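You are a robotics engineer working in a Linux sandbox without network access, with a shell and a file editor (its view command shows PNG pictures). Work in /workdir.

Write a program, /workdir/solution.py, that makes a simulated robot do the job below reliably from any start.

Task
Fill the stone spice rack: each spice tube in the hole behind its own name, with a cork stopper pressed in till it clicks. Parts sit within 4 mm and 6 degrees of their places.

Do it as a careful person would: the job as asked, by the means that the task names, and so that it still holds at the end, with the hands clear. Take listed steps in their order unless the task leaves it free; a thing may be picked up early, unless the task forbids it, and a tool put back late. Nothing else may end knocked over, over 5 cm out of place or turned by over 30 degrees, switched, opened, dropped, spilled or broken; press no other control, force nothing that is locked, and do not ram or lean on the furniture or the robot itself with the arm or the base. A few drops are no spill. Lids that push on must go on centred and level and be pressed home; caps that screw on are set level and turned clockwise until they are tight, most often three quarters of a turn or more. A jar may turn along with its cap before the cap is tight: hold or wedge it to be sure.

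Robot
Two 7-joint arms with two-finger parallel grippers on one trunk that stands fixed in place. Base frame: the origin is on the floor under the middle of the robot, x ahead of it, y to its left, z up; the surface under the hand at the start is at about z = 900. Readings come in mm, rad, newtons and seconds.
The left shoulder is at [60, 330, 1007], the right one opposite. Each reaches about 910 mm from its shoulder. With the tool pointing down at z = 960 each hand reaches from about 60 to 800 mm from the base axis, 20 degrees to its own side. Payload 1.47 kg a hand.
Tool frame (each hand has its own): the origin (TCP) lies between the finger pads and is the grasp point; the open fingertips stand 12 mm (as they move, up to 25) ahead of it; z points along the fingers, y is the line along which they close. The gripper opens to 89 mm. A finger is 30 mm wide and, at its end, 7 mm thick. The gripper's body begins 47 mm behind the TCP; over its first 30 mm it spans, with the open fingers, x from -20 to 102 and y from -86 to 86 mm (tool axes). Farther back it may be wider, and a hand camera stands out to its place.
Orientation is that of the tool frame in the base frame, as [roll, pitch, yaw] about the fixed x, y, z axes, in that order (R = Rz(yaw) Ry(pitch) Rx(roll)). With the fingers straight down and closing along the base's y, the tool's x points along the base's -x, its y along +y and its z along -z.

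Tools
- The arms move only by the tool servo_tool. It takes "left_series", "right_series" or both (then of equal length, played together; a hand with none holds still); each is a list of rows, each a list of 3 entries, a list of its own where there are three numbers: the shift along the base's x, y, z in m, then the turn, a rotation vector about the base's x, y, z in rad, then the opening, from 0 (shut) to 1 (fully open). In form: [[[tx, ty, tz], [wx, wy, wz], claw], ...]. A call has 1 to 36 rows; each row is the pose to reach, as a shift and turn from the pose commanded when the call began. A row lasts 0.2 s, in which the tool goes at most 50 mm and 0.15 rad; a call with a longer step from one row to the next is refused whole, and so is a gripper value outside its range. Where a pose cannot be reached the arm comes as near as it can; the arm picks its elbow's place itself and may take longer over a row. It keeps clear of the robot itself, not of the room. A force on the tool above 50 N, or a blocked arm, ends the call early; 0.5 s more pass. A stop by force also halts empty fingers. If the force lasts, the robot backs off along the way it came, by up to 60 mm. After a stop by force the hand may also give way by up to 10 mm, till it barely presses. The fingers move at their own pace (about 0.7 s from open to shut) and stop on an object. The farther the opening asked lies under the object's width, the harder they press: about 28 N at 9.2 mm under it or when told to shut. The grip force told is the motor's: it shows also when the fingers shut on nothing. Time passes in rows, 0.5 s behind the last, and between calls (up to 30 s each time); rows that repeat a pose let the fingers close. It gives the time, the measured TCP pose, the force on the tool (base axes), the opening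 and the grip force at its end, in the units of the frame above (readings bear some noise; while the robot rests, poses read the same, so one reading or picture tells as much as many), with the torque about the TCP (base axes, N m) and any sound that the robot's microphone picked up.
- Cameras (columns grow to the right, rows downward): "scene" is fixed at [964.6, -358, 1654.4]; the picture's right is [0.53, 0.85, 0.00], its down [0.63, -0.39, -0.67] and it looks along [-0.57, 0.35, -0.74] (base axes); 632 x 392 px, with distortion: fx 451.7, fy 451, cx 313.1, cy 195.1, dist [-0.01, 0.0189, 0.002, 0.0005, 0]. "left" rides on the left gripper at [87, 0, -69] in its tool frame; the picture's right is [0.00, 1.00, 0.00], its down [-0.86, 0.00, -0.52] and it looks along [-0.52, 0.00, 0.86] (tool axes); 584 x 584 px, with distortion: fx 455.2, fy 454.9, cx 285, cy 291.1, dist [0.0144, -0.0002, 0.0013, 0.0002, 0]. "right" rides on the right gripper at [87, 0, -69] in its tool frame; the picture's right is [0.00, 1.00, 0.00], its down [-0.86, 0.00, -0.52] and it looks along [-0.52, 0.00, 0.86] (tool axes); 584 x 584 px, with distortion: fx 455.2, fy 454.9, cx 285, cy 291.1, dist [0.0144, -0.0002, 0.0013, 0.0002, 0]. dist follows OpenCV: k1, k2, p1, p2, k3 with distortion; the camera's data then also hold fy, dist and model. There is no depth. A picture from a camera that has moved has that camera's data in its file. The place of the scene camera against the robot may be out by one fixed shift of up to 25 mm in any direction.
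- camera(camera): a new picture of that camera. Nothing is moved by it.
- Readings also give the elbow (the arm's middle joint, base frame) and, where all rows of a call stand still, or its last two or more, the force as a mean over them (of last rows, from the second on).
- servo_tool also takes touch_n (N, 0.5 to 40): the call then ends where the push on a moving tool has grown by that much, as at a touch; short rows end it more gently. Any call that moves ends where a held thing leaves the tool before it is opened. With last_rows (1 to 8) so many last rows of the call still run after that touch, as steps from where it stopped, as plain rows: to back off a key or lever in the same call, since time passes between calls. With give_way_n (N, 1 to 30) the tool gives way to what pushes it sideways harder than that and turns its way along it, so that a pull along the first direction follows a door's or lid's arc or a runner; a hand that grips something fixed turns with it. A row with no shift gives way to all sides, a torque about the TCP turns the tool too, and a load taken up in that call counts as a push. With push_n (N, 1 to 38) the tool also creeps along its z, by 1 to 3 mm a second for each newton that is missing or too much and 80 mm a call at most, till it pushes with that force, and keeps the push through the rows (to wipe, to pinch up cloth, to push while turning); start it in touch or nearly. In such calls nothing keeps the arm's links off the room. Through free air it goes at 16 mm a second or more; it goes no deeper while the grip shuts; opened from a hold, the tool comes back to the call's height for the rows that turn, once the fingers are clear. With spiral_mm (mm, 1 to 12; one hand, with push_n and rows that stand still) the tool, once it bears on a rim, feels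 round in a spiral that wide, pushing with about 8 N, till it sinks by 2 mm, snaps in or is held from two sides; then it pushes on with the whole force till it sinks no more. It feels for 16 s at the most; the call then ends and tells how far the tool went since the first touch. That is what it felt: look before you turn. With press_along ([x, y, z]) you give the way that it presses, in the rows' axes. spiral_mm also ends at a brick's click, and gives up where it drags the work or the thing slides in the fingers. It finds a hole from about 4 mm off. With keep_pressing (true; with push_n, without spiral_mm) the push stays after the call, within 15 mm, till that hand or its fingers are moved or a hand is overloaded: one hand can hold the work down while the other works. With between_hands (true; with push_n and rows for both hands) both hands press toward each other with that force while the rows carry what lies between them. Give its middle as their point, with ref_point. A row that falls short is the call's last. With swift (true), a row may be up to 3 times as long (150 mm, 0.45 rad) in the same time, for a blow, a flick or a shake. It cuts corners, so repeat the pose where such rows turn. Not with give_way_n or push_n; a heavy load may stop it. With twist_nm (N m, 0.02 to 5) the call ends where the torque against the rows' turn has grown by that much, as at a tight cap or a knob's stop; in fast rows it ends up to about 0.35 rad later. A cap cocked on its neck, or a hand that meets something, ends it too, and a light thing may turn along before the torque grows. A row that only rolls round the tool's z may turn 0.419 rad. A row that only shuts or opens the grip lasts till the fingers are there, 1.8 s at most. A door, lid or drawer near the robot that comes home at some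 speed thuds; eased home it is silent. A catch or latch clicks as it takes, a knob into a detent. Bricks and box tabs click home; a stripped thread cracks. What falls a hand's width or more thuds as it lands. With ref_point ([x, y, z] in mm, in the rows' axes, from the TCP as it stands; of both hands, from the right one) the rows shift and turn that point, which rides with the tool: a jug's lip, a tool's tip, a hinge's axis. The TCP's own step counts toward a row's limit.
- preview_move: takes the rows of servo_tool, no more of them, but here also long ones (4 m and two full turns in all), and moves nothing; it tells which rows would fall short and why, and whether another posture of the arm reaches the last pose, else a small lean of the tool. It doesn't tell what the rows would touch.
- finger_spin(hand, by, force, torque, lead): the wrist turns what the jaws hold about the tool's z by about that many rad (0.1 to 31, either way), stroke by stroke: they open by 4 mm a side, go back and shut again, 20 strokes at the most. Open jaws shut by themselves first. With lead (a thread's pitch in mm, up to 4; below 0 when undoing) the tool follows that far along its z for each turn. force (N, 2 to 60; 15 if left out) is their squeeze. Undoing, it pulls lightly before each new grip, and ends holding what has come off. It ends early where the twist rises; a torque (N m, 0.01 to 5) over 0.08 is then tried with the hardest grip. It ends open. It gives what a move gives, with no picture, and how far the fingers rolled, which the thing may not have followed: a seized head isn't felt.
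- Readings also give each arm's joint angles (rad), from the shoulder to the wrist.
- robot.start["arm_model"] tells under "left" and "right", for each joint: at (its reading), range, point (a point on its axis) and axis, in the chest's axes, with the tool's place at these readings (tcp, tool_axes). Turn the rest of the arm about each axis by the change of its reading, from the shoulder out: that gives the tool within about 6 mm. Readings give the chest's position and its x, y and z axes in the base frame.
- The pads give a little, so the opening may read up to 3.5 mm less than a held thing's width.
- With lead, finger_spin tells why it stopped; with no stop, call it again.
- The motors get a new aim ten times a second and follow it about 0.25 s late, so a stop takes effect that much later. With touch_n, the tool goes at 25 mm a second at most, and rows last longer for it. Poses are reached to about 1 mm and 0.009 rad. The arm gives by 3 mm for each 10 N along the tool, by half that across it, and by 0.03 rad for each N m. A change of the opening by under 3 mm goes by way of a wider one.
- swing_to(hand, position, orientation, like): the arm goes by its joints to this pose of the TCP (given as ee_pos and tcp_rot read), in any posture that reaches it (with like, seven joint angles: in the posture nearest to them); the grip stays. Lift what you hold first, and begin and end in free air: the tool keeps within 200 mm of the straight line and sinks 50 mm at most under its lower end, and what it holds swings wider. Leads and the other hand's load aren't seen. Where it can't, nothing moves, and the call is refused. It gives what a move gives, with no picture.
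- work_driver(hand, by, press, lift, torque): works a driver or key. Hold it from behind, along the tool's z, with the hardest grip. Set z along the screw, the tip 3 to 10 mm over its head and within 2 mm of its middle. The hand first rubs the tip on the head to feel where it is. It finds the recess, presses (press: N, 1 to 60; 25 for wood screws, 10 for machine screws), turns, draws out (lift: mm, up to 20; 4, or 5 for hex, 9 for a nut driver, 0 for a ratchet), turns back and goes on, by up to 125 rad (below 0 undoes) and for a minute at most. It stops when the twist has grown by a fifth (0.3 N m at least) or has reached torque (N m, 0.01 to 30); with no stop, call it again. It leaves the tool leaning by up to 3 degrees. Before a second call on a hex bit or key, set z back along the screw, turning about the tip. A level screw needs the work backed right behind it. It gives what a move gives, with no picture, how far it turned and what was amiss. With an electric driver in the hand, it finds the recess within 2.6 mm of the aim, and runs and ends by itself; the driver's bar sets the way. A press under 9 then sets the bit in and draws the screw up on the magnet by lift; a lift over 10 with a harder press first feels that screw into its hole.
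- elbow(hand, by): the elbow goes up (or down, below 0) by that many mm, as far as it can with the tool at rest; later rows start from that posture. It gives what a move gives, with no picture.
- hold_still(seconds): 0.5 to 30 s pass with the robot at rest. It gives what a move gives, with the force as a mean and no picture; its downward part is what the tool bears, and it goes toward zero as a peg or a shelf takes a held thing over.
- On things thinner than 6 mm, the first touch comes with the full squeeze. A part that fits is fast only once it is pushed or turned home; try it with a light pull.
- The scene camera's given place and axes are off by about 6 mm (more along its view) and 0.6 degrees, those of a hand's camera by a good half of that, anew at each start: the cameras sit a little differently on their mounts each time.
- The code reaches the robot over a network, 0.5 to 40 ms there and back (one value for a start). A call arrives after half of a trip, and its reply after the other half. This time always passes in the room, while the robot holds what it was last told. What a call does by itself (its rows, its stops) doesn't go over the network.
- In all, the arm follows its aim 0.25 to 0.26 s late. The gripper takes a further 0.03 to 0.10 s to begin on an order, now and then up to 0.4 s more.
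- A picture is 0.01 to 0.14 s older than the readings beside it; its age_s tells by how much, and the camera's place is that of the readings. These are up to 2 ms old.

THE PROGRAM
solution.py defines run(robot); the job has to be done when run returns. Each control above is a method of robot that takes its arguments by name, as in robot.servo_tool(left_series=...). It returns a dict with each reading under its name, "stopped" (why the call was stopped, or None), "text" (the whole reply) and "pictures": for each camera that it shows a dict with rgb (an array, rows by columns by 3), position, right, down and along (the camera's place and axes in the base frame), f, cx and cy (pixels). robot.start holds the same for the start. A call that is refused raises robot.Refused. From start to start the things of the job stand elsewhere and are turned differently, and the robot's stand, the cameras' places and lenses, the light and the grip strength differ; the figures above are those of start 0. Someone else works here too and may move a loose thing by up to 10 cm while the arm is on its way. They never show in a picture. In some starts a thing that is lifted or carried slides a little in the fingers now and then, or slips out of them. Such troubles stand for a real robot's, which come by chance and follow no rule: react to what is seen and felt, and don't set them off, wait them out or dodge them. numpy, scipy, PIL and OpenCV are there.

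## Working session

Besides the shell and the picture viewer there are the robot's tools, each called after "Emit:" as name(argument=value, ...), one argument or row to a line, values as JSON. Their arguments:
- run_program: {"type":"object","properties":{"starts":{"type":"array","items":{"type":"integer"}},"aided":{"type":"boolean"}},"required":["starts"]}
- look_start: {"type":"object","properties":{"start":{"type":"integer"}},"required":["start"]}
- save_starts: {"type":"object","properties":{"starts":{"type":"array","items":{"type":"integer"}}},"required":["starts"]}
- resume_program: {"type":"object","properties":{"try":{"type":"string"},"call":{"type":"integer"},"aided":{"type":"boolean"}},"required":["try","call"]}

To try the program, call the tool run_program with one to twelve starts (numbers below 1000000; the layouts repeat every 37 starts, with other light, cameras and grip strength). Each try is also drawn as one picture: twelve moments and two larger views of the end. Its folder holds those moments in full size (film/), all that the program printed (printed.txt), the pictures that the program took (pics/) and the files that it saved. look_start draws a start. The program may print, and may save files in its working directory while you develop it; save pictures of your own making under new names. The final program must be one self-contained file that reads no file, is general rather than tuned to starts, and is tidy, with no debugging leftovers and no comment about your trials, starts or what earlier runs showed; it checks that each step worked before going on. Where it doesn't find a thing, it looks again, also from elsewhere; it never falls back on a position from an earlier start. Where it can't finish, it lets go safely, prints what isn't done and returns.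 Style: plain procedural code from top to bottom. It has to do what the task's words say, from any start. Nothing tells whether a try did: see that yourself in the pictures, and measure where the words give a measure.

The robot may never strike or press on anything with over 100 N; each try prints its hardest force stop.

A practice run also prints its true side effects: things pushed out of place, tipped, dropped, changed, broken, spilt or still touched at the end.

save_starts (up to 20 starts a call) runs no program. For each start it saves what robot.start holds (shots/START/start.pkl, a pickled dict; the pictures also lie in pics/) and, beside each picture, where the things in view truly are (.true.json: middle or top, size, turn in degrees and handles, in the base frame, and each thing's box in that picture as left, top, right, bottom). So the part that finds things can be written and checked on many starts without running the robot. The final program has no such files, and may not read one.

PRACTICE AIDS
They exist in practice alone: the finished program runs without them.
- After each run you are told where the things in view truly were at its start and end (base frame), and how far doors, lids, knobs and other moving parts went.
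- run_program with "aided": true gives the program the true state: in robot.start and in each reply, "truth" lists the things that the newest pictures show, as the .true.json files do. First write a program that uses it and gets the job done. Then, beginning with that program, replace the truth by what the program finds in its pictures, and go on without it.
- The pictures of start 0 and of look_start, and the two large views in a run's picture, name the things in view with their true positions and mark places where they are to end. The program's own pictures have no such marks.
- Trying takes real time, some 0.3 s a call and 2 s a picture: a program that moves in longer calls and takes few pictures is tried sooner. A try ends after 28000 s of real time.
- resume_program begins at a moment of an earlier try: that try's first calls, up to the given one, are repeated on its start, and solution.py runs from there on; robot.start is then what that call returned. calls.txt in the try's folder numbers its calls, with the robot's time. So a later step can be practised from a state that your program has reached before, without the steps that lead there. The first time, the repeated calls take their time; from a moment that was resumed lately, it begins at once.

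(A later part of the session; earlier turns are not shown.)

```bash
cd /workdir && cat src/30_motion.py src/40_seeing.py
```

```text
# ---------------------------------------------------------------- moving


def tool_axes(heading, tilt):
    x = np.cos(tilt) * flat(heading) + np.sin(tilt) * UP
    z = np.sin(tilt) * flat(heading) - np.cos(tilt) * UP
    return np.stack([x, np.cross(z, x), z], 1)


def attitude(axes):
    """Heading and tilt of these tool axes."""
    return np.arctan2(axes[0, 1], -axes[1, 1]), np.arctan2(axes[2, 0], -axes[2, 2])


def bearing(hand, place):
    return np.arctan2(place[1] - SHOULDERS[hand][1], place[0] - SHOULDERS[hand][0])


def stretch(hand, place, pointing):
    """How far the arm has to span for a TCP at this place with the fingers pointing this way."""
    to_wrist = place - WRIST_BEHIND * pointing - SHOULDERS[hand]
    along = (to_wrist * pointing).sum(-1)
    return np.hypot(along, np.sqrt(np.maximum((to_wrist ** 2).sum(-1) - along ** 2, 0)) - WRIST_ASIDE)


def within_reach(hand, place, axes):
    """The place, drawn toward the shoulder as far as the arm's span requires."""
    for _ in range(200):
        if stretch(hand, place, axes[:, 2]) <= ARM_SPAN:
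            break
        place = place - 3 * flat(bearing(hand, place - WRIST_BEHIND * axes[:, 2]))
    return place


def order(job, control, **arguments):
    reply = getattr(job["robot"], control)(**arguments)
    job["now"].update(reply)
    log_reply(job, control, arguments, reply)
    return reply


def hand_pose(job, hand):
    return (np.array(job["now"][hand + "_ee_pos"], float),
            Rotation.from_euler("xyz", job["now"][hand + "_tcp_rot"]).as_matrix())


def finger_gap(job, hand):
    return job["now"][hand + "_finger_gap"]


def play(job, hand, shifts, turns, **options):
    rows = [[(shift / 1000).tolist(), turn.tolist(), job["gap"][hand] / FULL_GAP] for shift, turn in zip(shifts, turns)]
    reply = order(job, "servo_tool", **{hand + "_series": rows}, **options)
    job["clicked"] |= "snap" in reply["text"] or "click" in reply["text"]
    return reply


def stay(job, hand, rows=1, **options):
    return play(job, hand, np.zeros((rows, 3)), np.zeros((rows, 3)), **options)


def set_gap(job, hand, gap):
    job["gap"][hand] = gap
    stay(job, hand)


def move(job, hand, path, axes=None, step=45.0, settle=1, **options):
    """Takes the TCP along the path while it turns to the axes (if given). Tells whether it got through unstopped."""
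    place, now = hand_pose(job, hand)
    corners = np.vstack([place, path])
    distances = np.r_[0, np.cumsum(np.linalg.norm(np.diff(corners, axis=0), axis=1) + 1e-6)]
    first, last = np.array(attitude(now)), np.array(attitude(now if axes is None else axes))
    count = int(max(distances[-1] / step, np.linalg.norm(last - first) / 0.125)) + 1
    shares = np.minimum(np.arange(1, count + settle + 1) / count, 1)
    places = np.stack([np.interp(shares * distances[-1], distances, line) for line in corners.T], 1)
    for rows in np.array_split(np.arange(len(shares)), len(shares) // 24 + 1):
        place, now = hand_pose(job, hand)
        turns = [Rotation.from_matrix(tool_axes(*(first + share * (last - first))) @ now.T).as_rotvec()
                 for share in shares[rows]]
        if play(job, hand, places[rows] - place, np.array(turns) * (axes is not None), **options)["stopped"]:
            return False
    return True


def is_at(job, hand, place, axes, slack):
    now_place, now_axes = hand_pose(job, hand)
    return (np.linalg.norm(now_place - place) < slack
            and Rotation.from_matrix(now_axes @ axes.T).magnitude() < 0.01 * slack)


def check_hold(job, hand):
    """Raises a setback if the hand has lost what it held."""
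    held = job["held"][hand]
    if held and finger_gap(job, hand) < 2 * held["part"]["radius"] - 6:
        job["held"][hand] = None
        forget(job, held["thing"])
        raise Setback("a part slipped out of the fingers")


def reach(job, hand, path, axes, slack=3.0, **options):
    """Moves through free air and makes sure that the hand gets there with its load."""
    path = np.atleast_2d(path)
    for _ in range(3):
        move(job, hand, path, axes, **options)
        check_hold(job, hand)
        if is_at(job, hand, path[-1], axes, slack):
            return
        if np.linalg.norm(job["now"][hand + "_ft_force"]) > 4:
            break
        path = path[min(np.argmin(np.linalg.norm(path - hand_pose(job, hand)[0], axis=1)) + 1, len(path) - 1):]
    raise Setback(f"the {hand} hand was held up on its way")


def way_up(hand, place, axes, height):
    """The path from a place straight up to a height; it bends toward the shoulder where the arm's reach ends."""
    return np.array([within_reach(hand, at_height(place, z), axes)
                     for z in np.linspace(place[2], max(height, place[2]), 9)])


def safe_height(job, hand):
    held = job["held"][hand]
    return CARRY_HEIGHT if held and held["part"] is TUBE else FREE_HEIGHT


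def rise(job, hand):
    place, axes = hand_pose(job, hand)
    if place[2] < safe_height(job, hand) - 3:
        move(job, hand, way_up(hand, place, axes, safe_height(job, hand))[1:], step=25, settle=0)
        check_hold(job, hand)


def travel(job, hand, place, axes):
    """Goes to a pose above everything that stands on the table, with the other hand out of the way."""
    other = "left" if hand == "right" else "right"
    if job["working"] == other:
        park(job, other)
    job["working"] = hand
    rise(job, hand)
    reach(job, hand, within_reach(hand, at_height(place, max(place[2], safe_height(job, hand))), axes), axes, 5.0)
    raise_elbow(job, hand)


def raise_elbow(job, hand):
    """Brings the elbow back over the line from shoulder to wrist when it has swung out."""
    place, axes = hand_pose(job, hand)
    sideways = flat(bearing(hand, place - WRIST_BEHIND * axes[:, 2]) + np.pi / 2)
    if abs((job["now"][hand + "_elbow"] - SHOULDERS[hand]) @ sideways) > 110:
        order(job, "elbow", hand=hand, by=150)


def parking_place(hand):
    return SHOULDERS[hand] * [1, 0.95, 1] + [380, 0, 210]


def park(job, hand):
    job["working"] = None
    rise(job, hand)
    move(job, hand, parking_place(hand), tool_axes(0, LOOK_TILT), settle=0)


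def unfold(job, hand):
    """Swings the arm to its parking place, elbow up and camera on top."""
    order(job, "swing_to", hand=hand, position=parking_place(hand).tolist(), like=[0, -0.7, 0, 2.1, 0, 1.4, 0],
          orientation=Rotation.from_matrix(tool_axes(0, LOOK_TILT)).as_euler("xyz").tolist())
    raise_elbow(job, hand)
# ---------------------------------------------------------------- finding the things


def standing(job, part=None):
    """The tubes and corks whose place is known, other than those in a hand."""
    held = [id(grip["thing"]) for grip in job["held"].values() if grip]
    return [thing for thing in job["things"] if id(thing) not in held and part in (None, thing["part"])]


def loose(job, part):
    return [thing for thing in standing(job, part) if thing["hole"] is None]


def in_hole(job, part, hole):
    return next((thing for thing in standing(job, part) if thing["hole"] == hole), None)


def forget(job, thing):
    job["things"] = [other for other in job["things"] if other is not thing]


def set_rack(job, pose):
    job["rack"] = pose
    for thing in standing(job):
        if thing["hole"] is not None:
            thing["foot"] = hole_place(pose, thing["hole"], thing["part"]["seat"])


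def look(job, hand):
    picture = job["robot"].camera(camera=hand)["pictures"][hand]
    log_picture(job, hand, picture)
    return make_view(picture, job["mount"][hand], finger_gap(job, hand))


def look_at(job, hand, point, height, heading=None, tilt=LOOK_TILT):
    """A picture with this point in its middle, as far as the arm reaches; height is that of the TCP."""
    axes = tool_axes(bearing(hand, point) if heading is None else heading,
                     held_tilt(job, hand) if job["held"][hand] else tilt)
    camera, sight = axes @ CAMERA_AT, axes @ CAMERA_AXES[:, 2]
    travel(job, hand, point - camera + sight * (height + camera[2] - point[2]) / sight[2], axes)
    stay(job, hand)
    return look(job, hand)


def without(view, job, things, rack=False):
    """The view with these things, what the hands hold and, if asked, the rack marked as hidden."""
    view = {**view, "free": view["free"].copy()}
    rods = [(thing["part"], thing["foot"], UP) for thing in things]
    rods += [(held["part"], *held_pose(job, hand)) for hand, held in job["held"].items() if held]
    for part, foot, axis in rods:
        ring = (part["radius"] + 1) * flat_ring(12)
        blank_out(view, np.vstack([foot + ring, foot + ring + part["height"] * axis]))
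    if rack:
        corners = RACK_HALF * [(1, 1), (1, -1), (-1, 1), (-1, -1)]
        blank_out(view, np.vstack([on_body(job["rack"], corners, z) for z in (TABLE, RACK_TOP)]))
    return view


def racked(job):
    return [thing for thing in standing(job) if thing["hole"] is not None]


def empty_holes(job):
    return [hole for hole in range(7) if not in_hole(job, TUBE, hole)]


def labels_agree(view, pose, names):
    """Whether the labels in view fit their names better than those of their neighbours."""
    colours = label_colours(view, pose)
    shown = [k for k in range(7) if colours[k] is not None]
    misfit = [np.mean([min(colour_gap(colours[k], LABELS[names[k + shift]]), 1.0) if 0 <= k + shift < 7 else 0.5
                       for k in shown] or [0]) for shift in (0, -2, -1, 1, 2)]
    return np.argmin(misfit) == 0


def check_rack(job, view, trust=0.0):
    """Refines the rack's pose if the view shows the rack where it was; gives the edge marks, or None."""
    view = without(view, job, standing(job, TUBE))
    pose, marks, share = fit_rack(view, job["rack"], empty_holes(job), trust)
    log("check_rack", pose - job["rack"], round(share, 2), 0 if marks is None else len(marks[0]))
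    if share < 0.65 or not labels_agree(view, pose, job["names"]):
        return None
    set_rack(job, pose)
    return marks


def shows_rack(job, view):
    """Whether enough of the rack's edges lie in the view to tell if it has moved."""
    points = on_body(job["rack"], rack_outline(empty_holes(job))[0], RACK_TOP)
    return (sample(without(view, job, standing(job, TUBE)), "free", points) > 0.99).sum() > 40


def settle_rack(job, view, rough):
    """Fixes the rack's pose near a rough one, which may be out by whole holes; reads its labels the first time."""
    best = (0, None, None)
    for slip in (0, 1, -1, 2, -2):
        pose = rough + PITCH * slip * flat(rough[2])
        tubes = [{**thing, "foot": hole_place(pose, thing["hole"], thing["part"]["seat"])} for thing in racked(job)]
        clear = without(view, job, tubes)
        pose, marks, share = fit_rack(clear, pose, empty_holes(job))
        colours, names = label_colours(clear, pose), job["names"]
        if not names and all(colour is not None for colour in colours) and overhang(clear, pose) < 0.15:
            names = name_colours(colours, list(LABELS))
        log("find_rack", slip, pose, round(share, 2), bool(names), marks and len(marks[0]), overhang(clear, pose))
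        if share > 0.65 and len(marks[0]) > best[0] and names and labels_agree(clear, pose, names):
            best = (len(marks[0]), pose, names)
    if best[2]:
        job["names"] = best[2]
        set_rack(job, best[1])
        log_truth(job, "rack", best[1])
    return bool(best[2])


def find_rack(job, hand):
    """Looks for the rack from high up, from several places if need be."""
    middle = job["rack"][:2] if job["names"] else np.array([600, 0])
    for shift in ((0, 0), (0, 130), (0, -130), (130, 0), (-100, 0), (0, 260), (0, -260)):
        aim = at_height(middle + shift, RACK_TOP)
        for _ in range(2):
            view = look_at(job, hand, aim, SURVEY_HEIGHT)
            rough = search_rack(without(view, job, []), aim, 200, job["names"])
            if settle_rack(job, view, rough):
                return
            aim = at_height(rough, RACK_TOP) - 60 * flat(bearing(hand, rough))
    raise Setback("the rack is not to be seen")


def calibrate(job, hand):
    """Works out how the hand's camera sits on its mount from pictures of the rack taken in several attitudes."""
    stations = [(0, 130, 0.0, 31), (0, 0, 0.8, 35), (90, 0, 0.3, 43), (-90, 0, -0.2, 22), (0, 0, -0.8, 35),
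                (30, 40, -0.4, 45)]
    sightings = []
    for along, higher, turn, tilt in stations * 4:
        before = job["rack"]
        point = on_body(before, (along, 0), RACK_TOP)
        view = look_at(job, hand, point, FREE_HEIGHT + higher, bearing(hand, point) + turn, np.radians(tilt))
        marks = check_rack(job, view)
        if marks is not None:
            sightings.append((view, marks))
        else:
            find_rack(job, hand)
        if np.linalg.norm((job["rack"] - before) * [1, 1, 150]) > 14:
            sightings = []
        if len(sightings) >= len(stations):
            mount, pose, misfit = solve_mount(sightings, job["rack"])
            log("mount", hand, mount[:3], np.degrees(mount[3:]), round(misfit, 2))
            if misfit < 0.7:
                job["mount"][hand] = mount
                set_rack(job, pose)
                log_truth(job, "rack", pose)
                return
            sightings.pop(0)
    raise Setback(f"the {hand} camera could not be checked against the rack")


def tube_colour(views, foot, others):
    """The colour of a tube's label, or None if no view shows its outside."""
    radius, low, high, _ = TUBE["band"]
    seen = []
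    for view in views:
        spokes = np.tile(flat_ring(36), (7, 1))
        points = foot + radius * spokes + np.repeat(np.linspace(low + 10, high - 10, 7), 36)[:, None] * UP
        rays = unit(view["at"] - points)
        shown = ((rays * spokes).sum(1) > 0.08) & (sample(view, "free", points) > 0.99)
        for other in others:
            for z in np.linspace(low, high, 6) + other[2]:
                crossing = points + rays * ((z - points[:, 2]) / rays[:, 2])[:, None]
                shown &= (z < points[:, 2]) | (np.linalg.norm((crossing - other)[:, :2], axis=1) > radius + 2)
        seen += list(sample(view, "rgb", points)[shown])
    return np.median(seen, 0) if len(seen) > 25 else None


def spot_tubes(views, middle, span):
    """The feet of upright tubes that at least two of the views agree on, the clearest first."""
    found = []
    grid = level_grid(middle, span, 1.25, HOLE_FLOOR + TUBE["band"][2] - 4)
    for top in peaks(ring_map(views, grid, TUBE["band"][0]), grid, 0.25, 24, 24):
        foot, share = fit_standing(views, TUBE["band"], at_height(top, HOLE_FLOOR - 4), (4.0, 2.5, 1.5), rise=4.0)
        shares = sorted(fit_standing([view], TUBE["band"], foot, (1.5,))[1] for view in views)
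        log("spot_tube", foot, round(share, 2), np.round(shares, 2)) if shares[-2] > 0.3 else 0
        if share > 0.42 and shares[-2] > 0.4 and all(np.linalg.norm(foot - other) > 22 for _, other in found):
            found.append((share, at_height(foot, HOLE_FLOOR if foot[2] > TABLE + 1 else TABLE)))
    return [foot for _, foot in sorted(found, key=lambda pair: -pair[0])]


def find_tubes(job):
    """Finds the tubes that are not in the rack yet and tells them apart by their labels."""
    names = [name for name in job["names"] if all(thing.get("name") != name for thing in racked(job))]
    middle = np.mean([thing["foot"] for thing in loose(job, TUBE)] or [(550, 250, 0)], 0)
    views = []
    for shift in ((0, 30), (-60, -70), (70, -40), (-80, 40), (40, -150), (130, 40), (-120, -120), (0, -280)):
        view = look_at(job, "left", at_height(middle[:2] + shift, TABLE), SURVEY_HEIGHT - 50)
        views = views[-2:] + [without(view, job, racked(job), rack=True)]
        feet = spot_tubes(views, middle, 280)[:len(names)] if len(views) > 1 else []
        colours = [tube_colour(views, foot, [other for other in feet if other is not foot]) for foot in feet]
        if len(feet) == len(names) and all(colour is not None for colour in colours):
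            job["things"] = racked(job) + loose(job, CORK)
            for name, foot, colour in zip(name_colours(colours, names), feet, colours):
                job["things"].append({"part": TUBE, "name": name, "foot": foot, "hole": None, "colour": colour})
                log_truth(job, name + " tube", foot, colour)
            job["sockets"] = [foot for foot in feet if foot[2] > TABLE] + job["sockets"][:7]
            return
        middle = np.mean(feet, 0) if feet else middle
    raise Setback("not all tubes are to be seen")


def woody(view, points):
    """The share of these points, of those in view, that show the warm colours of wood and cork."""
    colour, free = tint(sample(view, "rgb", points)), sample(view, "free", points)
    return (free * (np.abs(colour) > 0.13) * (np.abs(np.angle(colour) - 0.4) < 0.55)).sum() / (free.sum() + 1e-6)


def spot_corks(job, view, middle, span):
    """The feet of the corks that stand on the table round this point."""
    view = without(view, job, standing(job, TUBE) + racked(job), rack=True)
    grid = level_grid(middle, span, 1.25, TABLE + CORK["band"][2])
    found = []
    for top in peaks(ring_map([view], grid, CORK["radius"]), grid, 0.45, 26, 14):
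        foot, share = fit_standing([view], CORK["band"], at_height(top, TABLE))
        log("spot_cork", foot, round(share, 2), woody(view, top + 8 * flat_ring(12)), woody(view, foot + 30 * flat_ring(24)))
        if share > 0.4 and woody(view, top + 8 * flat_ring(12)) > 0.7 and woody(view, foot + 30 * flat_ring(24)) > 0.5:
            found.append(foot)
    return found


def note_corks(job, view, middle, span):
    """Brings the list of corks up to date with what this view shows."""
    feet = spot_corks(job, view, middle, span)
    clear = without(view, job, standing(job, TUBE) + racked(job), rack=True)
    for cork in loose(job, CORK):
        rim = cork["foot"] + CORK["height"] * UP + CORK["radius"] * flat_ring(12)
        if any(np.linalg.norm(foot - cork["foot"]) < 25 for foot in feet):
            cork["foot"] = feet.pop(int(np.argmin([np.linalg.norm(foot - cork["foot"]) for foot in feet])))
        elif np.abs(rim - middle)[:, :2].max() < span and sample(clear, "free", rim).min() > 0.99:
            forget(job, cork)
    job["things"] += [{"part": CORK, "foot": foot, "hole": None} for foot in feet]


def note_pots(job, views):
    """Notes big round things, so that the hands keep away from them."""
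    grid = level_grid((700, -200), 520, 2.5, TABLE)
    clear = [without(view, job, standing(job), rack=True) for view in views]
    for middle in peaks(ring_map(clear, grid, POT_RADIUS), grid, 0.28, 2 * POT_RADIUS, 3):
        others = np.array([thing["foot"] for thing in standing(job)] + job["pots"] + [at_height(job["rack"], TABLE)])
        if np.linalg.norm(others - middle, axis=1).min() > POT_RADIUS and middle[0] > others[:, 0].min():
            job["pots"].append(middle)
            log("pot", middle)


def find_corks(job):
    """Looks over the table until it has found a cork for each tube that lacks one."""
    wanted = sum(not in_hole(job, CORK, hole) for hole in range(7))
    views = []
    for spot in ((600, -290), (470, -270), (600, -60), (700, -330), (480, -430), (480, -60), (560, 170)):
        views.append(look_at(job, "right" if spot[1] < 0 else "left", at_height(spot, TABLE), SURVEY_HEIGHT))
        note_corks(job, views[-1], at_height(spot, TABLE), 340)
        if len(views) > 1 and len(loose(job, CORK)) >= wanted:
            break
    note_pots(job, views)
    log_truth(job, "cork", [cork["foot"] for cork in loose(job, CORK)])
    if not loose(job, CORK):
        raise Setback("no cork is to be seen")


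def held_pose(job, hand):
    """Foot and axis of what the hand holds."""
    place, axes = hand_pose(job, hand)
    return place + axes @ job["held"][hand]["foot"], axes @ job["held"][hand]["axis"]


def skin(part, eye, foot, axis):
    """Points on the opaque surfaces of a part that show from the eye."""
    radius, low, high, _ = part["band"]
    near = unit(np.cross(np.cross(axis, eye - foot + 1e-3), axis))
    spokes = flat_ring(72) @ np.array([near, np.cross(axis, near), axis])
    facing = spokes[spokes @ (eye - foot) > radius + 2]
    wall = (foot + radius * facing + np.arange(low, high, 1.5)[:, None, None] * axis).reshape(-1, 3)
    top = np.vstack([foot + part["top"] * axis + r * spokes[::int(14 / r)] for r in np.arange(1, radius - 1, 1.0)])
    opening = top + (eye - top) * (max(high - part["top"], 0) / ((eye - top) @ axis))[:, None]
    return np.vstack([wall, top[np.linalg.norm(np.cross(opening - foot, axis), axis=1) < radius]])


def detail(view):
    """The view with a layer that has its fine pattern alone, free of light and shade."""
    pattern = cv2.GaussianBlur(view["log"], (0, 0), 1.0) - cv2.GaussianBlur(view["log"], (0, 0), 3.0)
    return {**view, "detail": np.tanh(pattern / 0.04)}


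def note_hold(job, hand, thing, view):
    """Records how a part that has just been gripped lies in the hand, and what it looks like there."""
    part, (place, axes) = thing["part"], hand_pose(job, hand)
    foot, _ = fit_standing([view], part["band"], thing["foot"], (1.0, 0.5))
    log("note_hold", (foot - thing["foot"]) @ axes, (foot - place) @ axes)
    points = skin(part, view["at"], foot, UP)
    job["held"][hand] = {"thing": thing, "part": part,
                         "foot": (foot - place) @ axes * [1, 0, 1], "axis": unit(UP @ axes * [1, 0, 1]),
                         "gripped": (place, axes, foot, UP), "camera": {key: view[key] for key in ("at", "axes")},
                         "skin": points, "pattern": sample(detail(view), "detail", points)}


def see_held(job, hand, view):
    """Finds how far the part has slid and turned in the fingers, by its pattern and outline as they were at first."""
    held = job["held"][hand]
    part, (place, axes, foot, axis), view = held["part"], held["gripped"], {**detail(view), **held["camera"]}
    middle, ways = foot + axis * part["height"] / 2, np.array([np.cross(axis, axes[:, 1]), axes[:, 1], -axis])
    outline, across = band_outline(view["at"], foot, axis, *part["band"])

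    def moved(points, slides):
        turns = Rotation.from_rotvec(slides[:, 3:] * ways[1]).as_matrix().transpose(0, 2, 1)
        return (points - middle) @ turns + (middle + slides[:, :3] @ ways)[:, None]

    def likeness(slides, every):
        seen = sample(view, "detail", moved(held["skin"][::every], slides)).reshape(len(slides), -1)
        return (unit(seen) @ unit(held["pattern"][::every].ravel())
                + outline_score(view, moved(outline[::2], slides), across[::2])
                - np.abs(slides) @ [0.04, 0.02, 0.003, 40 / part["height"]])

    steps = np.array([1.0, 0.5, 1.5, 0.02])
    slides = np.array(list(itertools.product(range(-3, 4), [0], range(-2, 16), range(-9, 10)))) * steps
    slides = slides[np.argsort(likeness(slides, 5))[-6:]]
    for scale in (0.5, 0.5, 0.25):
        slides = (slides[:, None] + scale * steps * list(itertools.product((0, -1, 1), repeat=4))).reshape(-1, 4)
        slides = slides[np.argsort(likeness(slides, 2))[-3:]]
    best, unmoved = likeness(np.array([slides[-1], np.zeros(4)]), 1)
    if best > 0.6:
        ends = (moved(np.array([foot, foot + axis]), slides[-1:] * (best > unmoved + 0.12))[0] - place) @ axes
        held["foot"], held["axis"] = ends[0] * [1, 0, 1], unit((ends[1] - ends[0]) * [1, 0, 1])
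    log("see_held", slides[-1][:3], round(np.degrees(slides[-1][3]), 1), round(best, 2), round(unmoved, 2), "SLID" if best > unmoved + 0.12 else "")
    log_held(job, hand)
```

```bash
cd /workdir && cat src/50_planning.py src/60_handling.py; cat dev/devlog.py
```

```text
# ---------------------------------------------------------------- choosing how to hold the hand


def box_points(low, high, spacing):
    """Points on the faces of a box."""
    lines = [np.linspace(a, b, int((b - a) / spacing) + 2) for a, b in zip(low, high)]
    points = np.array(list(itertools.product(*lines)))
    return points[((points == low) | (points == high)).any(1)]


def hand_points(gap):
    finger = np.vstack([box_points(low, high, 7) for low, high in finger_boxes(gap)])
    return np.vstack([finger, finger * [1, -1, 1]] + [box_points(low, high, 14) for low, high in HAND_BOXES])


def obstacles(job, *left_out):
    """What stands on the table as upright cylinders: x, y, radius, top."""
    things = [thing for thing in standing(job) if all(thing is not other for other in left_out)]
    posts = [(*thing["foot"][:2], thing["part"]["radius"], thing["foot"][2] + thing["part"]["height"])
             for thing in things]
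    posts += [(*on_body(job["rack"], (x, 0), 0)[:2], 41.5, RACK_TOP) for x in np.linspace(-140, 140, 9)]
    return np.array(posts + [(*socket[:2], 50, TABLE + 30) for socket in job["sockets"]])


def clearance(points, place, headings, posts):
    """For each heading, the least distance to the posts of points that are given relative to a place at heading 0."""
    heights, spokes = points[:, 2] + place[2], points[:, 0] + 1j * points[:, 1]
    least = np.full(len(headings), 50.0)
    for x, y, radius, top in posts:
        offset = complex(x - place[0], y - place[1])
        near = (heights < top + 15) & (np.abs(np.abs(spokes) - abs(offset)) < radius + 15)
        if near.any():
            aside = np.abs(spokes[near] - offset * np.exp(-1j * headings)[:, None]) - radius
            least = np.minimum(least, np.maximum(aside, heights[near] - top).min(1))
    return least


def foot_in_tool(part, tilt):
    """Where the foot of an upright part lies in the tool frame when it is gripped at this tilt."""
    return np.array([-part["grip"] * np.sin(tilt), 0, part["ahead"] + part["grip"] * np.cos(tilt)])


def heading_costs(job, hand, foot, grip, tilt, points, posts):
    """How awkward each heading is for a hand that has a part's foot here (grip: that foot in the tool frame)."""
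    axes = Rotation.from_rotvec(HEADINGS[:, None] * UP).as_matrix() @ tool_axes(0, tilt)
    places, pointing = foot - axes @ grip, axes[:, :, 2]
    span = np.maximum(stretch(hand, places, pointing), stretch(hand, places + 45 * UP, pointing))
    wrists = places - WRIST_BEHIND * pointing
    twist = np.abs(wrap(HEADINGS - bearing(hand, wrists.T)))
    outward = np.abs(wrists[:, 1]) - max(abs(SHOULDERS[hand][1]) + 70, abs(foot[1]) + 40)
    folded = 330 - np.linalg.norm((wrists - SHOULDERS[hand]) * [1, 1, 0.7], axis=1)
    cost = ((np.maximum(span - 585, 0) / 40) ** 2 + (twist / 1.5) ** 2 * (0.5 + 2 * np.sin(tilt) ** 2)
            + (np.maximum(outward, 0) / 30) ** 2 + (np.maximum(folded, 0) / 50) ** 2)
    parked = parking_place("left" if hand == "right" else "right")
    cost += (np.maximum(240 - np.linalg.norm((places - parked)[:, :2], axis=1), 0) / 40) ** 2
    for place, heading in job["balked"]:
        cost += 3 * (np.linalg.norm(place - foot) < 20) * np.exp(-((HEADINGS - heading) / 0.25) ** 2)
    able = (span < ARM_SPAN) & (twist < 2.3) & (outward < 80)
    if able.any():
        points = (points - grip) @ tool_axes(0, tilt).T
        room = clearance(points, foot, HEADINGS[able], posts)
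        pots = [(*pot[:2], POT_RADIUS + POT_HANDLE, POT_TOP) for pot in job["pots"]]
        cost[able] += np.where(room > 1.5, 4 * np.maximum(1 - room / 9, 0) ** 2, np.inf)
        cost[able] += np.clip(1 - clearance(points, foot, HEADINGS[able], pots) / 12, 0, 3) ** 2
    return np.where(able, cost, np.inf)


def grip_costs(job, hand, part, foot, gap, posts):
    """The cost of each tilt (rows) and heading (columns) for a grip on a part that stands here."""
    points = hand_points(gap)
    return np.array([heading_costs(job, hand, foot, foot_in_tool(part, tilt), tilt, points, posts) for tilt in TILTS])


def best_carry(take, put):
    """Cost, tilt and taking heading of the best way between two grips; the tilt stays the same on the way."""
    total = take.min(1) + put.min(1) + ((TILTS - np.radians(27)) / np.radians(20)) ** 2
    return total.min(), TILTS[total.argmin()], HEADINGS[take[total.argmin()].argmin()]


def taking_costs(job, hand, thing):
    return grip_costs(job, hand, thing["part"], thing["foot"], thing["part"]["open"], obstacles(job, thing))


def seating_costs(job, hand, part, hole, *left_out):
    posts = obstacles(job, in_hole(job, TUBE, hole), *left_out)
    return grip_costs(job, hand, part, hole_place(job["rack"], hole, part["seat"]), part["loose"], posts)


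def next_hole(job, part):
    """The open hole to fill next: the row is filled from the end that leaves the hands the most room."""
    holes = [hole for hole in range(7) if not in_hole(job, part, hole) and (part is TUBE or in_hole(job, TUBE, hole))]
    totals = []
    for sequence in (holes, holes[::-1]):
        sketch, total = {**job, "things": list(job["things"])}, 0
        for hole in sequence:
            costs = {hand: seating_costs(sketch, hand, part, hole) for hand in SHOULDERS}
            total += min(20, *(best_carry(0 * TILTS[:, None], costs[hand])[0]
                               + 4 * ((hand == "left") != (part is TUBE)) for hand in SHOULDERS))
            sketch["things"].append({"part": part, "hole": hole, "foot": hole_place(job["rack"], hole, part["seat"])})
        totals.append((total, sequence[0]))
    log("next_hole", totals)
    return min(totals)[1]


def free_spots(job, *left_out):
    """Places on the table, among the things on it and well clear of them; those between the hands come first."""
    posts = np.vstack([obstacles(job, *left_out)] + [(*pot[:2], POT_RADIUS + POT_HANDLE, 0) for pot in job["pots"]])
    job["extent"] = cv2.convexHull(np.float32(np.vstack([job["extent"], obstacles(job)[:, :2]])))[:, 0]
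    grid = level_grid((560, 0), 400, 20, TABLE).reshape(-1, 3)
    grid = grid[[cv2.pointPolygonTest(job["extent"], (x, y), True) > -15 for x, y, _ in grid]]
    room = (np.linalg.norm(grid[:, None, :2] - posts[:, :2], axis=2) - posts[:, 2]).min(1)
    farthest = np.max([np.linalg.norm(grid - shoulder, axis=1) for shoulder in SHOULDERS.values()], 0)
    return peaks(np.where(room > 30, np.minimum(room, 75) - 0.2 * farthest, -np.inf), grid, -1e3, 70, 5)


def plan_step(job, things, hole):
    """How to get one of the things on toward the hole: thing, hand, tilt, heading and a spot on the table or None.

    The way leads over a spot on the table where the hand that takes the thing can't seat it well with that grip.
    """
    part = things[0]["part"]
    seating = {hand: seating_costs(job, hand, part, hole) for hand in SHOULDERS}
    taking = [(thing, hand, taking_costs(job, hand, thing)) for thing in things for hand in SHOULDERS]
    plans = [(*best_carry(take + (hand != job["working"]), seating[hand]), thing, hand, None)
             for thing, hand, take in taking]
    if min(plan[0] for plan in plans) > 6:
        thing, hand, take = min(taking, key=lambda option: option[2].min())
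        for spot in free_spots(job, thing):
            there = {side: grip_costs(job, side, part, spot, part["open"], obstacles(job, thing)) for side in SHOULDERS}
            onward = min(best_carry(there[side], seating[side])[0] for side in SHOULDERS)
            cost, tilt, heading = best_carry(take, there[hand])
            plans.append((cost + onward + 4, tilt, heading, thing, hand, spot))
    cost, tilt, heading, thing, hand, spot = min(plans, key=lambda plan: plan[0])
    log("plan", hole, thing.get("name"), hand, round(cost, 1), np.degrees([tilt, heading]), spot)
    if not np.isfinite(cost):
        raise Setback("no hand can get there")
    return thing, hand, tilt, heading, spot


def held_tilt(job, hand):
    """The tilt at which the held part is upright."""
    return np.arctan2(job["held"][hand]["axis"][0], -job["held"][hand]["axis"][2])


def putting_heading(job, hand, foot, posts):
    """The best heading to bring the held part's foot down here with a clear way in, or None."""
    held, tilt = job["held"][hand], held_tilt(job, hand)
    points = hand_points(held["part"]["loose"])
    costs = heading_costs(job, hand, foot, held["foot"], tilt, points, posts)
    ring = held["part"]["radius"] * flat_ring(16)
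    for k in np.argsort(costs)[:np.isfinite(costs).sum()]:
        axes = tool_axes(HEADINGS[k], tilt)
        body = np.vstack([points @ axes.T, axes @ held["foot"] + ring])
        path = way_up(hand, foot - axes @ held["foot"] + 45 * UP, axes, safe_height(job, hand))
        if all(clearance(body, place, np.zeros(1), posts)[0] > 1.5 for place in path):
            log("putting", round(costs[k], 1), np.degrees([tilt, HEADINGS[k]]))
            return HEADINGS[k]
    return None
# ---------------------------------------------------------------- handling the parts


def refit(view, thing, slack, rise=0.01):
    """The foot of a thing that the view shows within this distance of its known place, or None."""
    radius, _, top, _ = thing["part"]["band"]
    grid = level_grid(thing["foot"], slack + radius + 6, 0.8, thing["foot"][2] + top)
    score = ring_map([view], grid, radius) * (np.linalg.norm((grid - thing["foot"])[..., :2], axis=-1) < slack)
    starts = [thing["foot"]] + [place - top * UP for place in peaks(score, grid, 0.2, 3, 2)]
    foot, share = max((fit_standing([view], thing["part"]["band"], start, rise=rise) for start in starts),
                      key=lambda fit: fit[1])
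    log("refit", thing.get("name"), foot - thing["foot"], round(share, 2))
    return foot if share > 0.45 and np.linalg.norm(foot - thing["foot"]) < slack else None


def is_that_tube(job, view, tube):
    """Whether the label in view has the colour of this tube rather than that of another."""
    colour = tube_colour([view], tube["foot"], [other["foot"] for other in loose(job, TUBE) if other is not tube])
    gaps = [colour_gap(colour, other["colour"]) for other in loose(job, TUBE)] if colour is not None else []
    log("is_that_tube", colour, tube["colour"], np.round(gaps, 2), gaps and colour_gap(colour, tube["colour"]))
    return not gaps or colour_gap(colour, tube["colour"]) < min(gaps) + 0.25


def take(job, hand, thing, tilt, heading):
    """Grips a standing part from above and lifts it."""
    part, axes = thing["part"], tool_axes(heading, tilt)
    grip = axes @ foot_in_tool(part, tilt)
    job["gap"][hand] = part["open"]
    travel(job, hand, thing["foot"] - grip, axes)
    job["balked"].append((thing["foot"], heading))
    for above in (55,) if part is TUBE else (150, 55):
        reach(job, hand, way_up(hand, thing["foot"] - grip + above * UP, axes, hand_pose(job, hand)[0][2])[::-1],
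              axes, touch_n=4)
        view = look(job, hand)
        if above > 100:
            note_corks(job, view, thing["foot"], 130)
        foot = refit(view, thing, 12)
        if foot is None or (part is TUBE and hand == "left" and not is_that_tube(job, view, thing)):
            job["balked"].pop()
            forget(job, thing)
            raise Setback("a part is no longer where it was")
        thing["foot"] = foot
        log_truth(job, thing.get("name", "cork"), foot)
    reach(job, hand, way_up(hand, foot - grip, axes, hand_pose(job, hand)[0][2])[-2::-1], axes, step=5, touch_n=4)
    set_gap(job, hand, 0)
    if abs(finger_gap(job, hand) - 2 * part["radius"] + 1) > 3:
        set_gap(job, hand, part["open"])
        forget(job, thing)
        raise Setback("the fingers did not close on the part")
    job["balked"].pop()
    note_hold(job, hand, thing, look(job, hand))
    rise(job, hand)


def foot_to(job, hand, foot, heading):
    """The TCP's place and axes that have the held part upright with its foot here."""
    axes = tool_axes(heading, held_tilt(job, hand))
    return foot - axes @ job["held"][hand]["foot"], axes


def come_down(job, hand, foot, heading):
    place, axes = foot_to(job, hand, foot, heading)
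    path = way_up(hand, place, axes, safe_height(job, hand))[::-1]
    travel(job, hand, path[0], axes)
    reach(job, hand, path, axes, touch_n=4)


def hover_over_hole(job, hand, hole):
    """Brings the held part just over its hole, looking at the rack and at the part on the way; gives the heading."""
    part = job["held"][hand]["part"]
    for _ in range(5):
        seat, tilt = hole_place(job["rack"], hole, part["seat"]), held_tilt(job, hand)
        heading = putting_heading(job, hand, seat, obstacles(job, in_hole(job, TUBE, hole)))
        if heading is None:
            raise Setback("the hand can't get to the hole with this grip")
        aim = on_body(job["rack"], 0.7 * HOLES[hole] - (0, 15), RACK_TOP) - 25 * flat(heading)
        view = look_at(job, hand, aim, safe_height(job, hand), heading)
        see_held(job, hand, view)
        if check_rack(job, view) is None:
            find_rack(job, hand)
        if np.linalg.norm(hole_place(job["rack"], hole, seat[2]) - seat) > 5 or abs(held_tilt(job, hand) - tilt) > 0.06:
            continue
        come_down(job, hand, hole_place(job["rack"], hole, mouth_height(part) + 18), heading)
        view = look(job, hand)
        see_held(job, hand, view)
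        if check_rack(job, view, trust=3.0) is not None or not shows_rack(job, view):
            log_truth(job, "rack", job["rack"])
            return heading
    raise Setback("the rack could not be made out from close by")


def mouth_height(part):
    """The height of the opening that a part goes into."""
    return RACK_TOP if part is TUBE else HOLE_FLOOR + TUBE["height"]


def foot_height(job, hand):
    return held_pose(job, hand)[0][2]


def lower(job, hand, z, force):
    """Lowers the held part straight down until its foot is at this height or it meets this force."""
    move(job, hand, hand_pose(job, hand)[0] - (foot_height(job, hand) - z) * UP, step=2.5, settle=0, touch_n=force)
    check_hold(job, hand)
    log("lower", round(foot_height(job, hand), 1))


def feel_for_opening(job, hand):
    stay(job, hand, push_n=8, spiral_mm=5, press_along=[0, 0, -1])
    check_hold(job, hand)
    log("spiral", round(foot_height(job, hand), 1))


def insert(job, hand, hole, heading):
    """Puts the held part into its opening, feeling for it if need be. Tells whether it went home."""
    part = job["held"][hand]["part"]
    mouth = mouth_height(part)
    reach(job, hand, *foot_to(job, hand, hole_place(job["rack"], hole, mouth + 6) + DEV_MISS(), heading), settle=2, touch_n=4)
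    job["clicked"] = False
    lower(job, hand, part["seat"] - 6, 3)
    if foot_height(job, hand) > mouth - 8 and not job["clicked"]:
        feel_for_opening(job, hand)
    for force in (7, 12):
        high = foot_height(job, hand) - part["seat"]
        if high < mouth - 8 - part["seat"] and (high > 2.5 if part is TUBE else force == 7 or not job["clicked"]):
            lower(job, hand, part["seat"] - force, force)
    high = foot_height(job, hand) - part["seat"]
    return -4 < high < 8 if part is TUBE else job["clicked"]


def let_go(job, hand, foot, hole):
    held = job["held"][hand]
    set_gap(job, hand, held["part"]["loose"])
    job["held"][hand] = None
    held["thing"].update(foot=foot, hole=hole)
    rise(job, hand)
    return held["thing"]


def is_seated(job, hand, thing):
    """Whether a look from beside the row shows the part upright in its place."""
    aside = 75 * flat(job["rack"][2] + np.pi / 2)
    aside *= np.sign(aside @ (SHOULDERS[hand] - thing["foot"]) + 1e-9)
    for side in (1, -1, 1):
        view = look_at(job, hand, thing["foot"] + side * aside, FREE_HEIGHT, attitude(hand_pose(job, hand)[1])[0])
        moved = check_rack(job, view) is None
        foot, share = fit_standing([view], thing["part"]["band"], thing["foot"])
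        log("is_seated", foot - thing["foot"], round(share, 2))
        if share > 0.45 and np.linalg.norm(foot - thing["foot"]) < 3:
            return True
        if moved:
            find_rack(job, hand)
    return False


def seat(job, hand, hole):
    """Seats the held tube in this hole, or presses the held cork into the tube there."""
    part = job["held"][hand]["part"]
    for _ in range(4):
        if insert(job, hand, hole, hover_over_hole(job, hand, hole)):
            thing = let_go(job, hand, hole_place(job["rack"], hole, part["seat"]), hole)
            if not is_seated(job, hand, thing):
                forget(job, thing)
                raise Setback("a part does not sit where it was put")
            return
        rise(job, hand)
    raise Setback("a part would not go in")


def set_down(job, hand, spots):
    """Stands the held part on the table at the first of the spots that the hand can get to."""
    for spot in spots:
        heading = putting_heading(job, hand, spot, obstacles(job))
        if heading is None:
            continue
        come_down(job, hand, spot + 45 * UP, heading)
        see_held(job, hand, look(job, hand))
        reach(job, hand, *foot_to(job, hand, spot + 10 * UP, heading), step=5, touch_n=4)
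        lower(job, hand, TABLE - 5, 3)
        if abs(foot_height(job, hand) - TABLE) < 4:
            let_go(job, hand, at_height(held_pose(job, hand)[0], TABLE), None)
            return
        rise(job, hand)
    raise Setback("there is no place to put the part down")


# ---------------------------------------------------------------- the job


def do_next(job):
    """Does the next step of the job."""
    if not job["names"] or job["unsure"]:
        find_rack(job, "left" if empty_holes(job) else "right")
    for hand in ("right", "left"):
        if not job["mount"][hand].any():
            calibrate(job, hand)
        if job["held"][hand]:
            set_down(job, hand, free_spots(job))
    if not job["surveyed"]:
        find_tubes(job)
        find_corks(job)
        job["surveyed"] = True
    elif job["unsure"]:
        (find_tubes if empty_holes(job) else find_corks)(job)
    job["unsure"] = False
    part = TUBE if empty_holes(job) else CORK
    hole = next_hole(job, part)
    things = [thing for thing in loose(job, part) if part is CORK or thing["name"] == job["names"][hole]]
    if not things:
        (find_tubes if part is TUBE else find_corks)(job)
        return
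    thing, hand, tilt, heading, spot = plan_step(job, things, hole)
    take(job, hand, thing, tilt, heading)
    if spot is None:
        seat(job, hand, hole)
    else:
        set_down(job, hand, [spot] + free_spots(job))


def left_to_do(job):
    if not job["names"]:
        return ["the rack was not found"]
    return [f"the {name} tube is not " + ("corked" if in_hole(job, TUBE, hole) else "in the rack")
            for hole, name in enumerate(job["names"]) if not in_hole(job, CORK, hole)]


def run(robot):
    job = {"robot": robot, "now": dict(robot.start), "working": None, "clicked": False,
           "gap": dict.fromkeys(SHOULDERS, FULL_GAP), "held": dict.fromkeys(SHOULDERS),
           "mount": dict.fromkeys(SHOULDERS, np.zeros(6)), "rack": None, "names": None, "things": [],
           "sockets": [], "pots": [], "extent": np.zeros((0, 2)), "balked": [], "surveyed": False, "unsure": False}
    for hand in ("right", "left"):
        unfold(job, hand)
    setbacks = 0
    while left_to_do(job) and setbacks < 4:
        try:
            placed = len(racked(job))
            do_next(job)
            setbacks *= len(racked(job)) <= placed
        except (Setback, robot.Refused) as trouble:
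            print("Setback:", trouble)
            log("SETBACK", trouble)
            log_setback(job, trouble)
            setbacks += 1
            job["unsure"] = True
    for hand in SHOULDERS:
        park(job, hand)
    print("Not done: " + "; ".join(left_to_do(job)) if left_to_do(job) else "The rack is filled and corked.")


import pickle as _pk, time as _tm
np.set_printoptions(suppress=True, precision=2, linewidth=220, legacy="1.25")
_LOG = open("log.txt", "w"); _N = {"pic": 0, "call": 0, "truth": {}}
_RNG = np.random.default_rng(5)
def log(*a): print(*a, file=_LOG, flush=True)
def _truth(r):
    if r.get("truth"): _N["truth"] = r["truth"]
def log_reply(job, control, arguments, r):
    _N["call"] += 1
    hand = arguments.get("hand") or ("left" if "left_series" in arguments else "right")
    p, R = hand_pose(job, hand)
    ex = [l for l in r["text"].split("\n") if not l.startswith(("left_", "right_", "chest", "time_s", "left joints", "right joints"))]
    opt = {k: v for k, v in arguments.items() if k in ("touch_n", "push_n", "by")}
    log(f"  #{_N['call']} t{r['time_s']} {control[:5]} {hand[0]}", opt or "", p, np.degrees(attitude(R)).round(1), "F", r[hand + "_ft_force"], "g", r[hand + "_finger_gap"],
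        "el", np.round(r[hand + "_elbow"]).astype(int), "q", np.round(r[hand + "_joint angles"], 1), ex or "")
def log_picture(job, hand, picture):
    _N["pic"] += 1; _N["call"] += 1
    _pk.dump({k: v for k, v in job.items() if k != "robot"} | {"hand": hand, "pic": {k: v for k, v in picture.items() if k != "rgb"}, "now": {k: v for k, v in job["now"].items() if k != "pictures"}, "truth": _N["truth"]}, open(f"j{_N['pic']:03d}.pkl", "wb"))
    log("  PIC", _N["pic"], hand, "cpu", round(_tm.process_time()))
def log_truth(job, name, places, more=""):
    T = [t for t in _N["truth"] if (name in t["name"])]
    if not T: return
    if name == "rack": log("TRUTH rack", places[:2] - T[0]["centre"][:2], round(np.degrees(wrap(places[2] - np.radians(T[0]["yaw"]))), 1)); return
    for p in np.reshape(places, (-1, 3)):
        t = min(T, key=lambda t: np.linalg.norm(p[:2] - t["centre"][:2])); log("TRUTH", name, p, p[:2] - t["centre"][:2], more)
def DEV_MISS():
    m = MISS * flat(_RNG.uniform(0, 7))
    if MISS: log("DEV_MISS", m)
    return m
MISS = 0
_run = run
def run(robot):
    cam = robot.camera
    def camera(**k):
        r = cam(**k); _truth(r); return r
    robot.camera = camera
    _run(robot)
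def log_held(job, hand):
    f, a = held_pose(job, hand); part = job["held"][hand]["part"]; c = f + a * part["height"] / 2
    T = [t for t in _N["truth"] if t["name"].endswith(("tube", "stopper"))]
    if T:
        t = min(T, key=lambda t: np.linalg.norm(c - t["centre"])); e = t["centre"] - c
        log("TRUTH held", e, t["tilt"], "BIG" if np.abs(e).max() > 2.2 or t["tilt"] > 3 else "")

def log_setback(job, trouble):
    if "slipped" not in str(trouble): return
    hand = job["working"]; p = hand_pose(job, hand)[0]
    job["robot"].hold_still(seconds=2)
    for d in ((0, 0), (60, -60)):
        try: look_at(job, hand, at_height(p[:2] + d, TABLE), SURVEY_HEIGHT)
        except Exception as e: log("dev", e)
    for t in _N["truth"]:
        if t["name"].endswith(("tube", "stopper")): log("DROP", p, t["name"], t["centre"], t["yaw"], t["tilt"])
```

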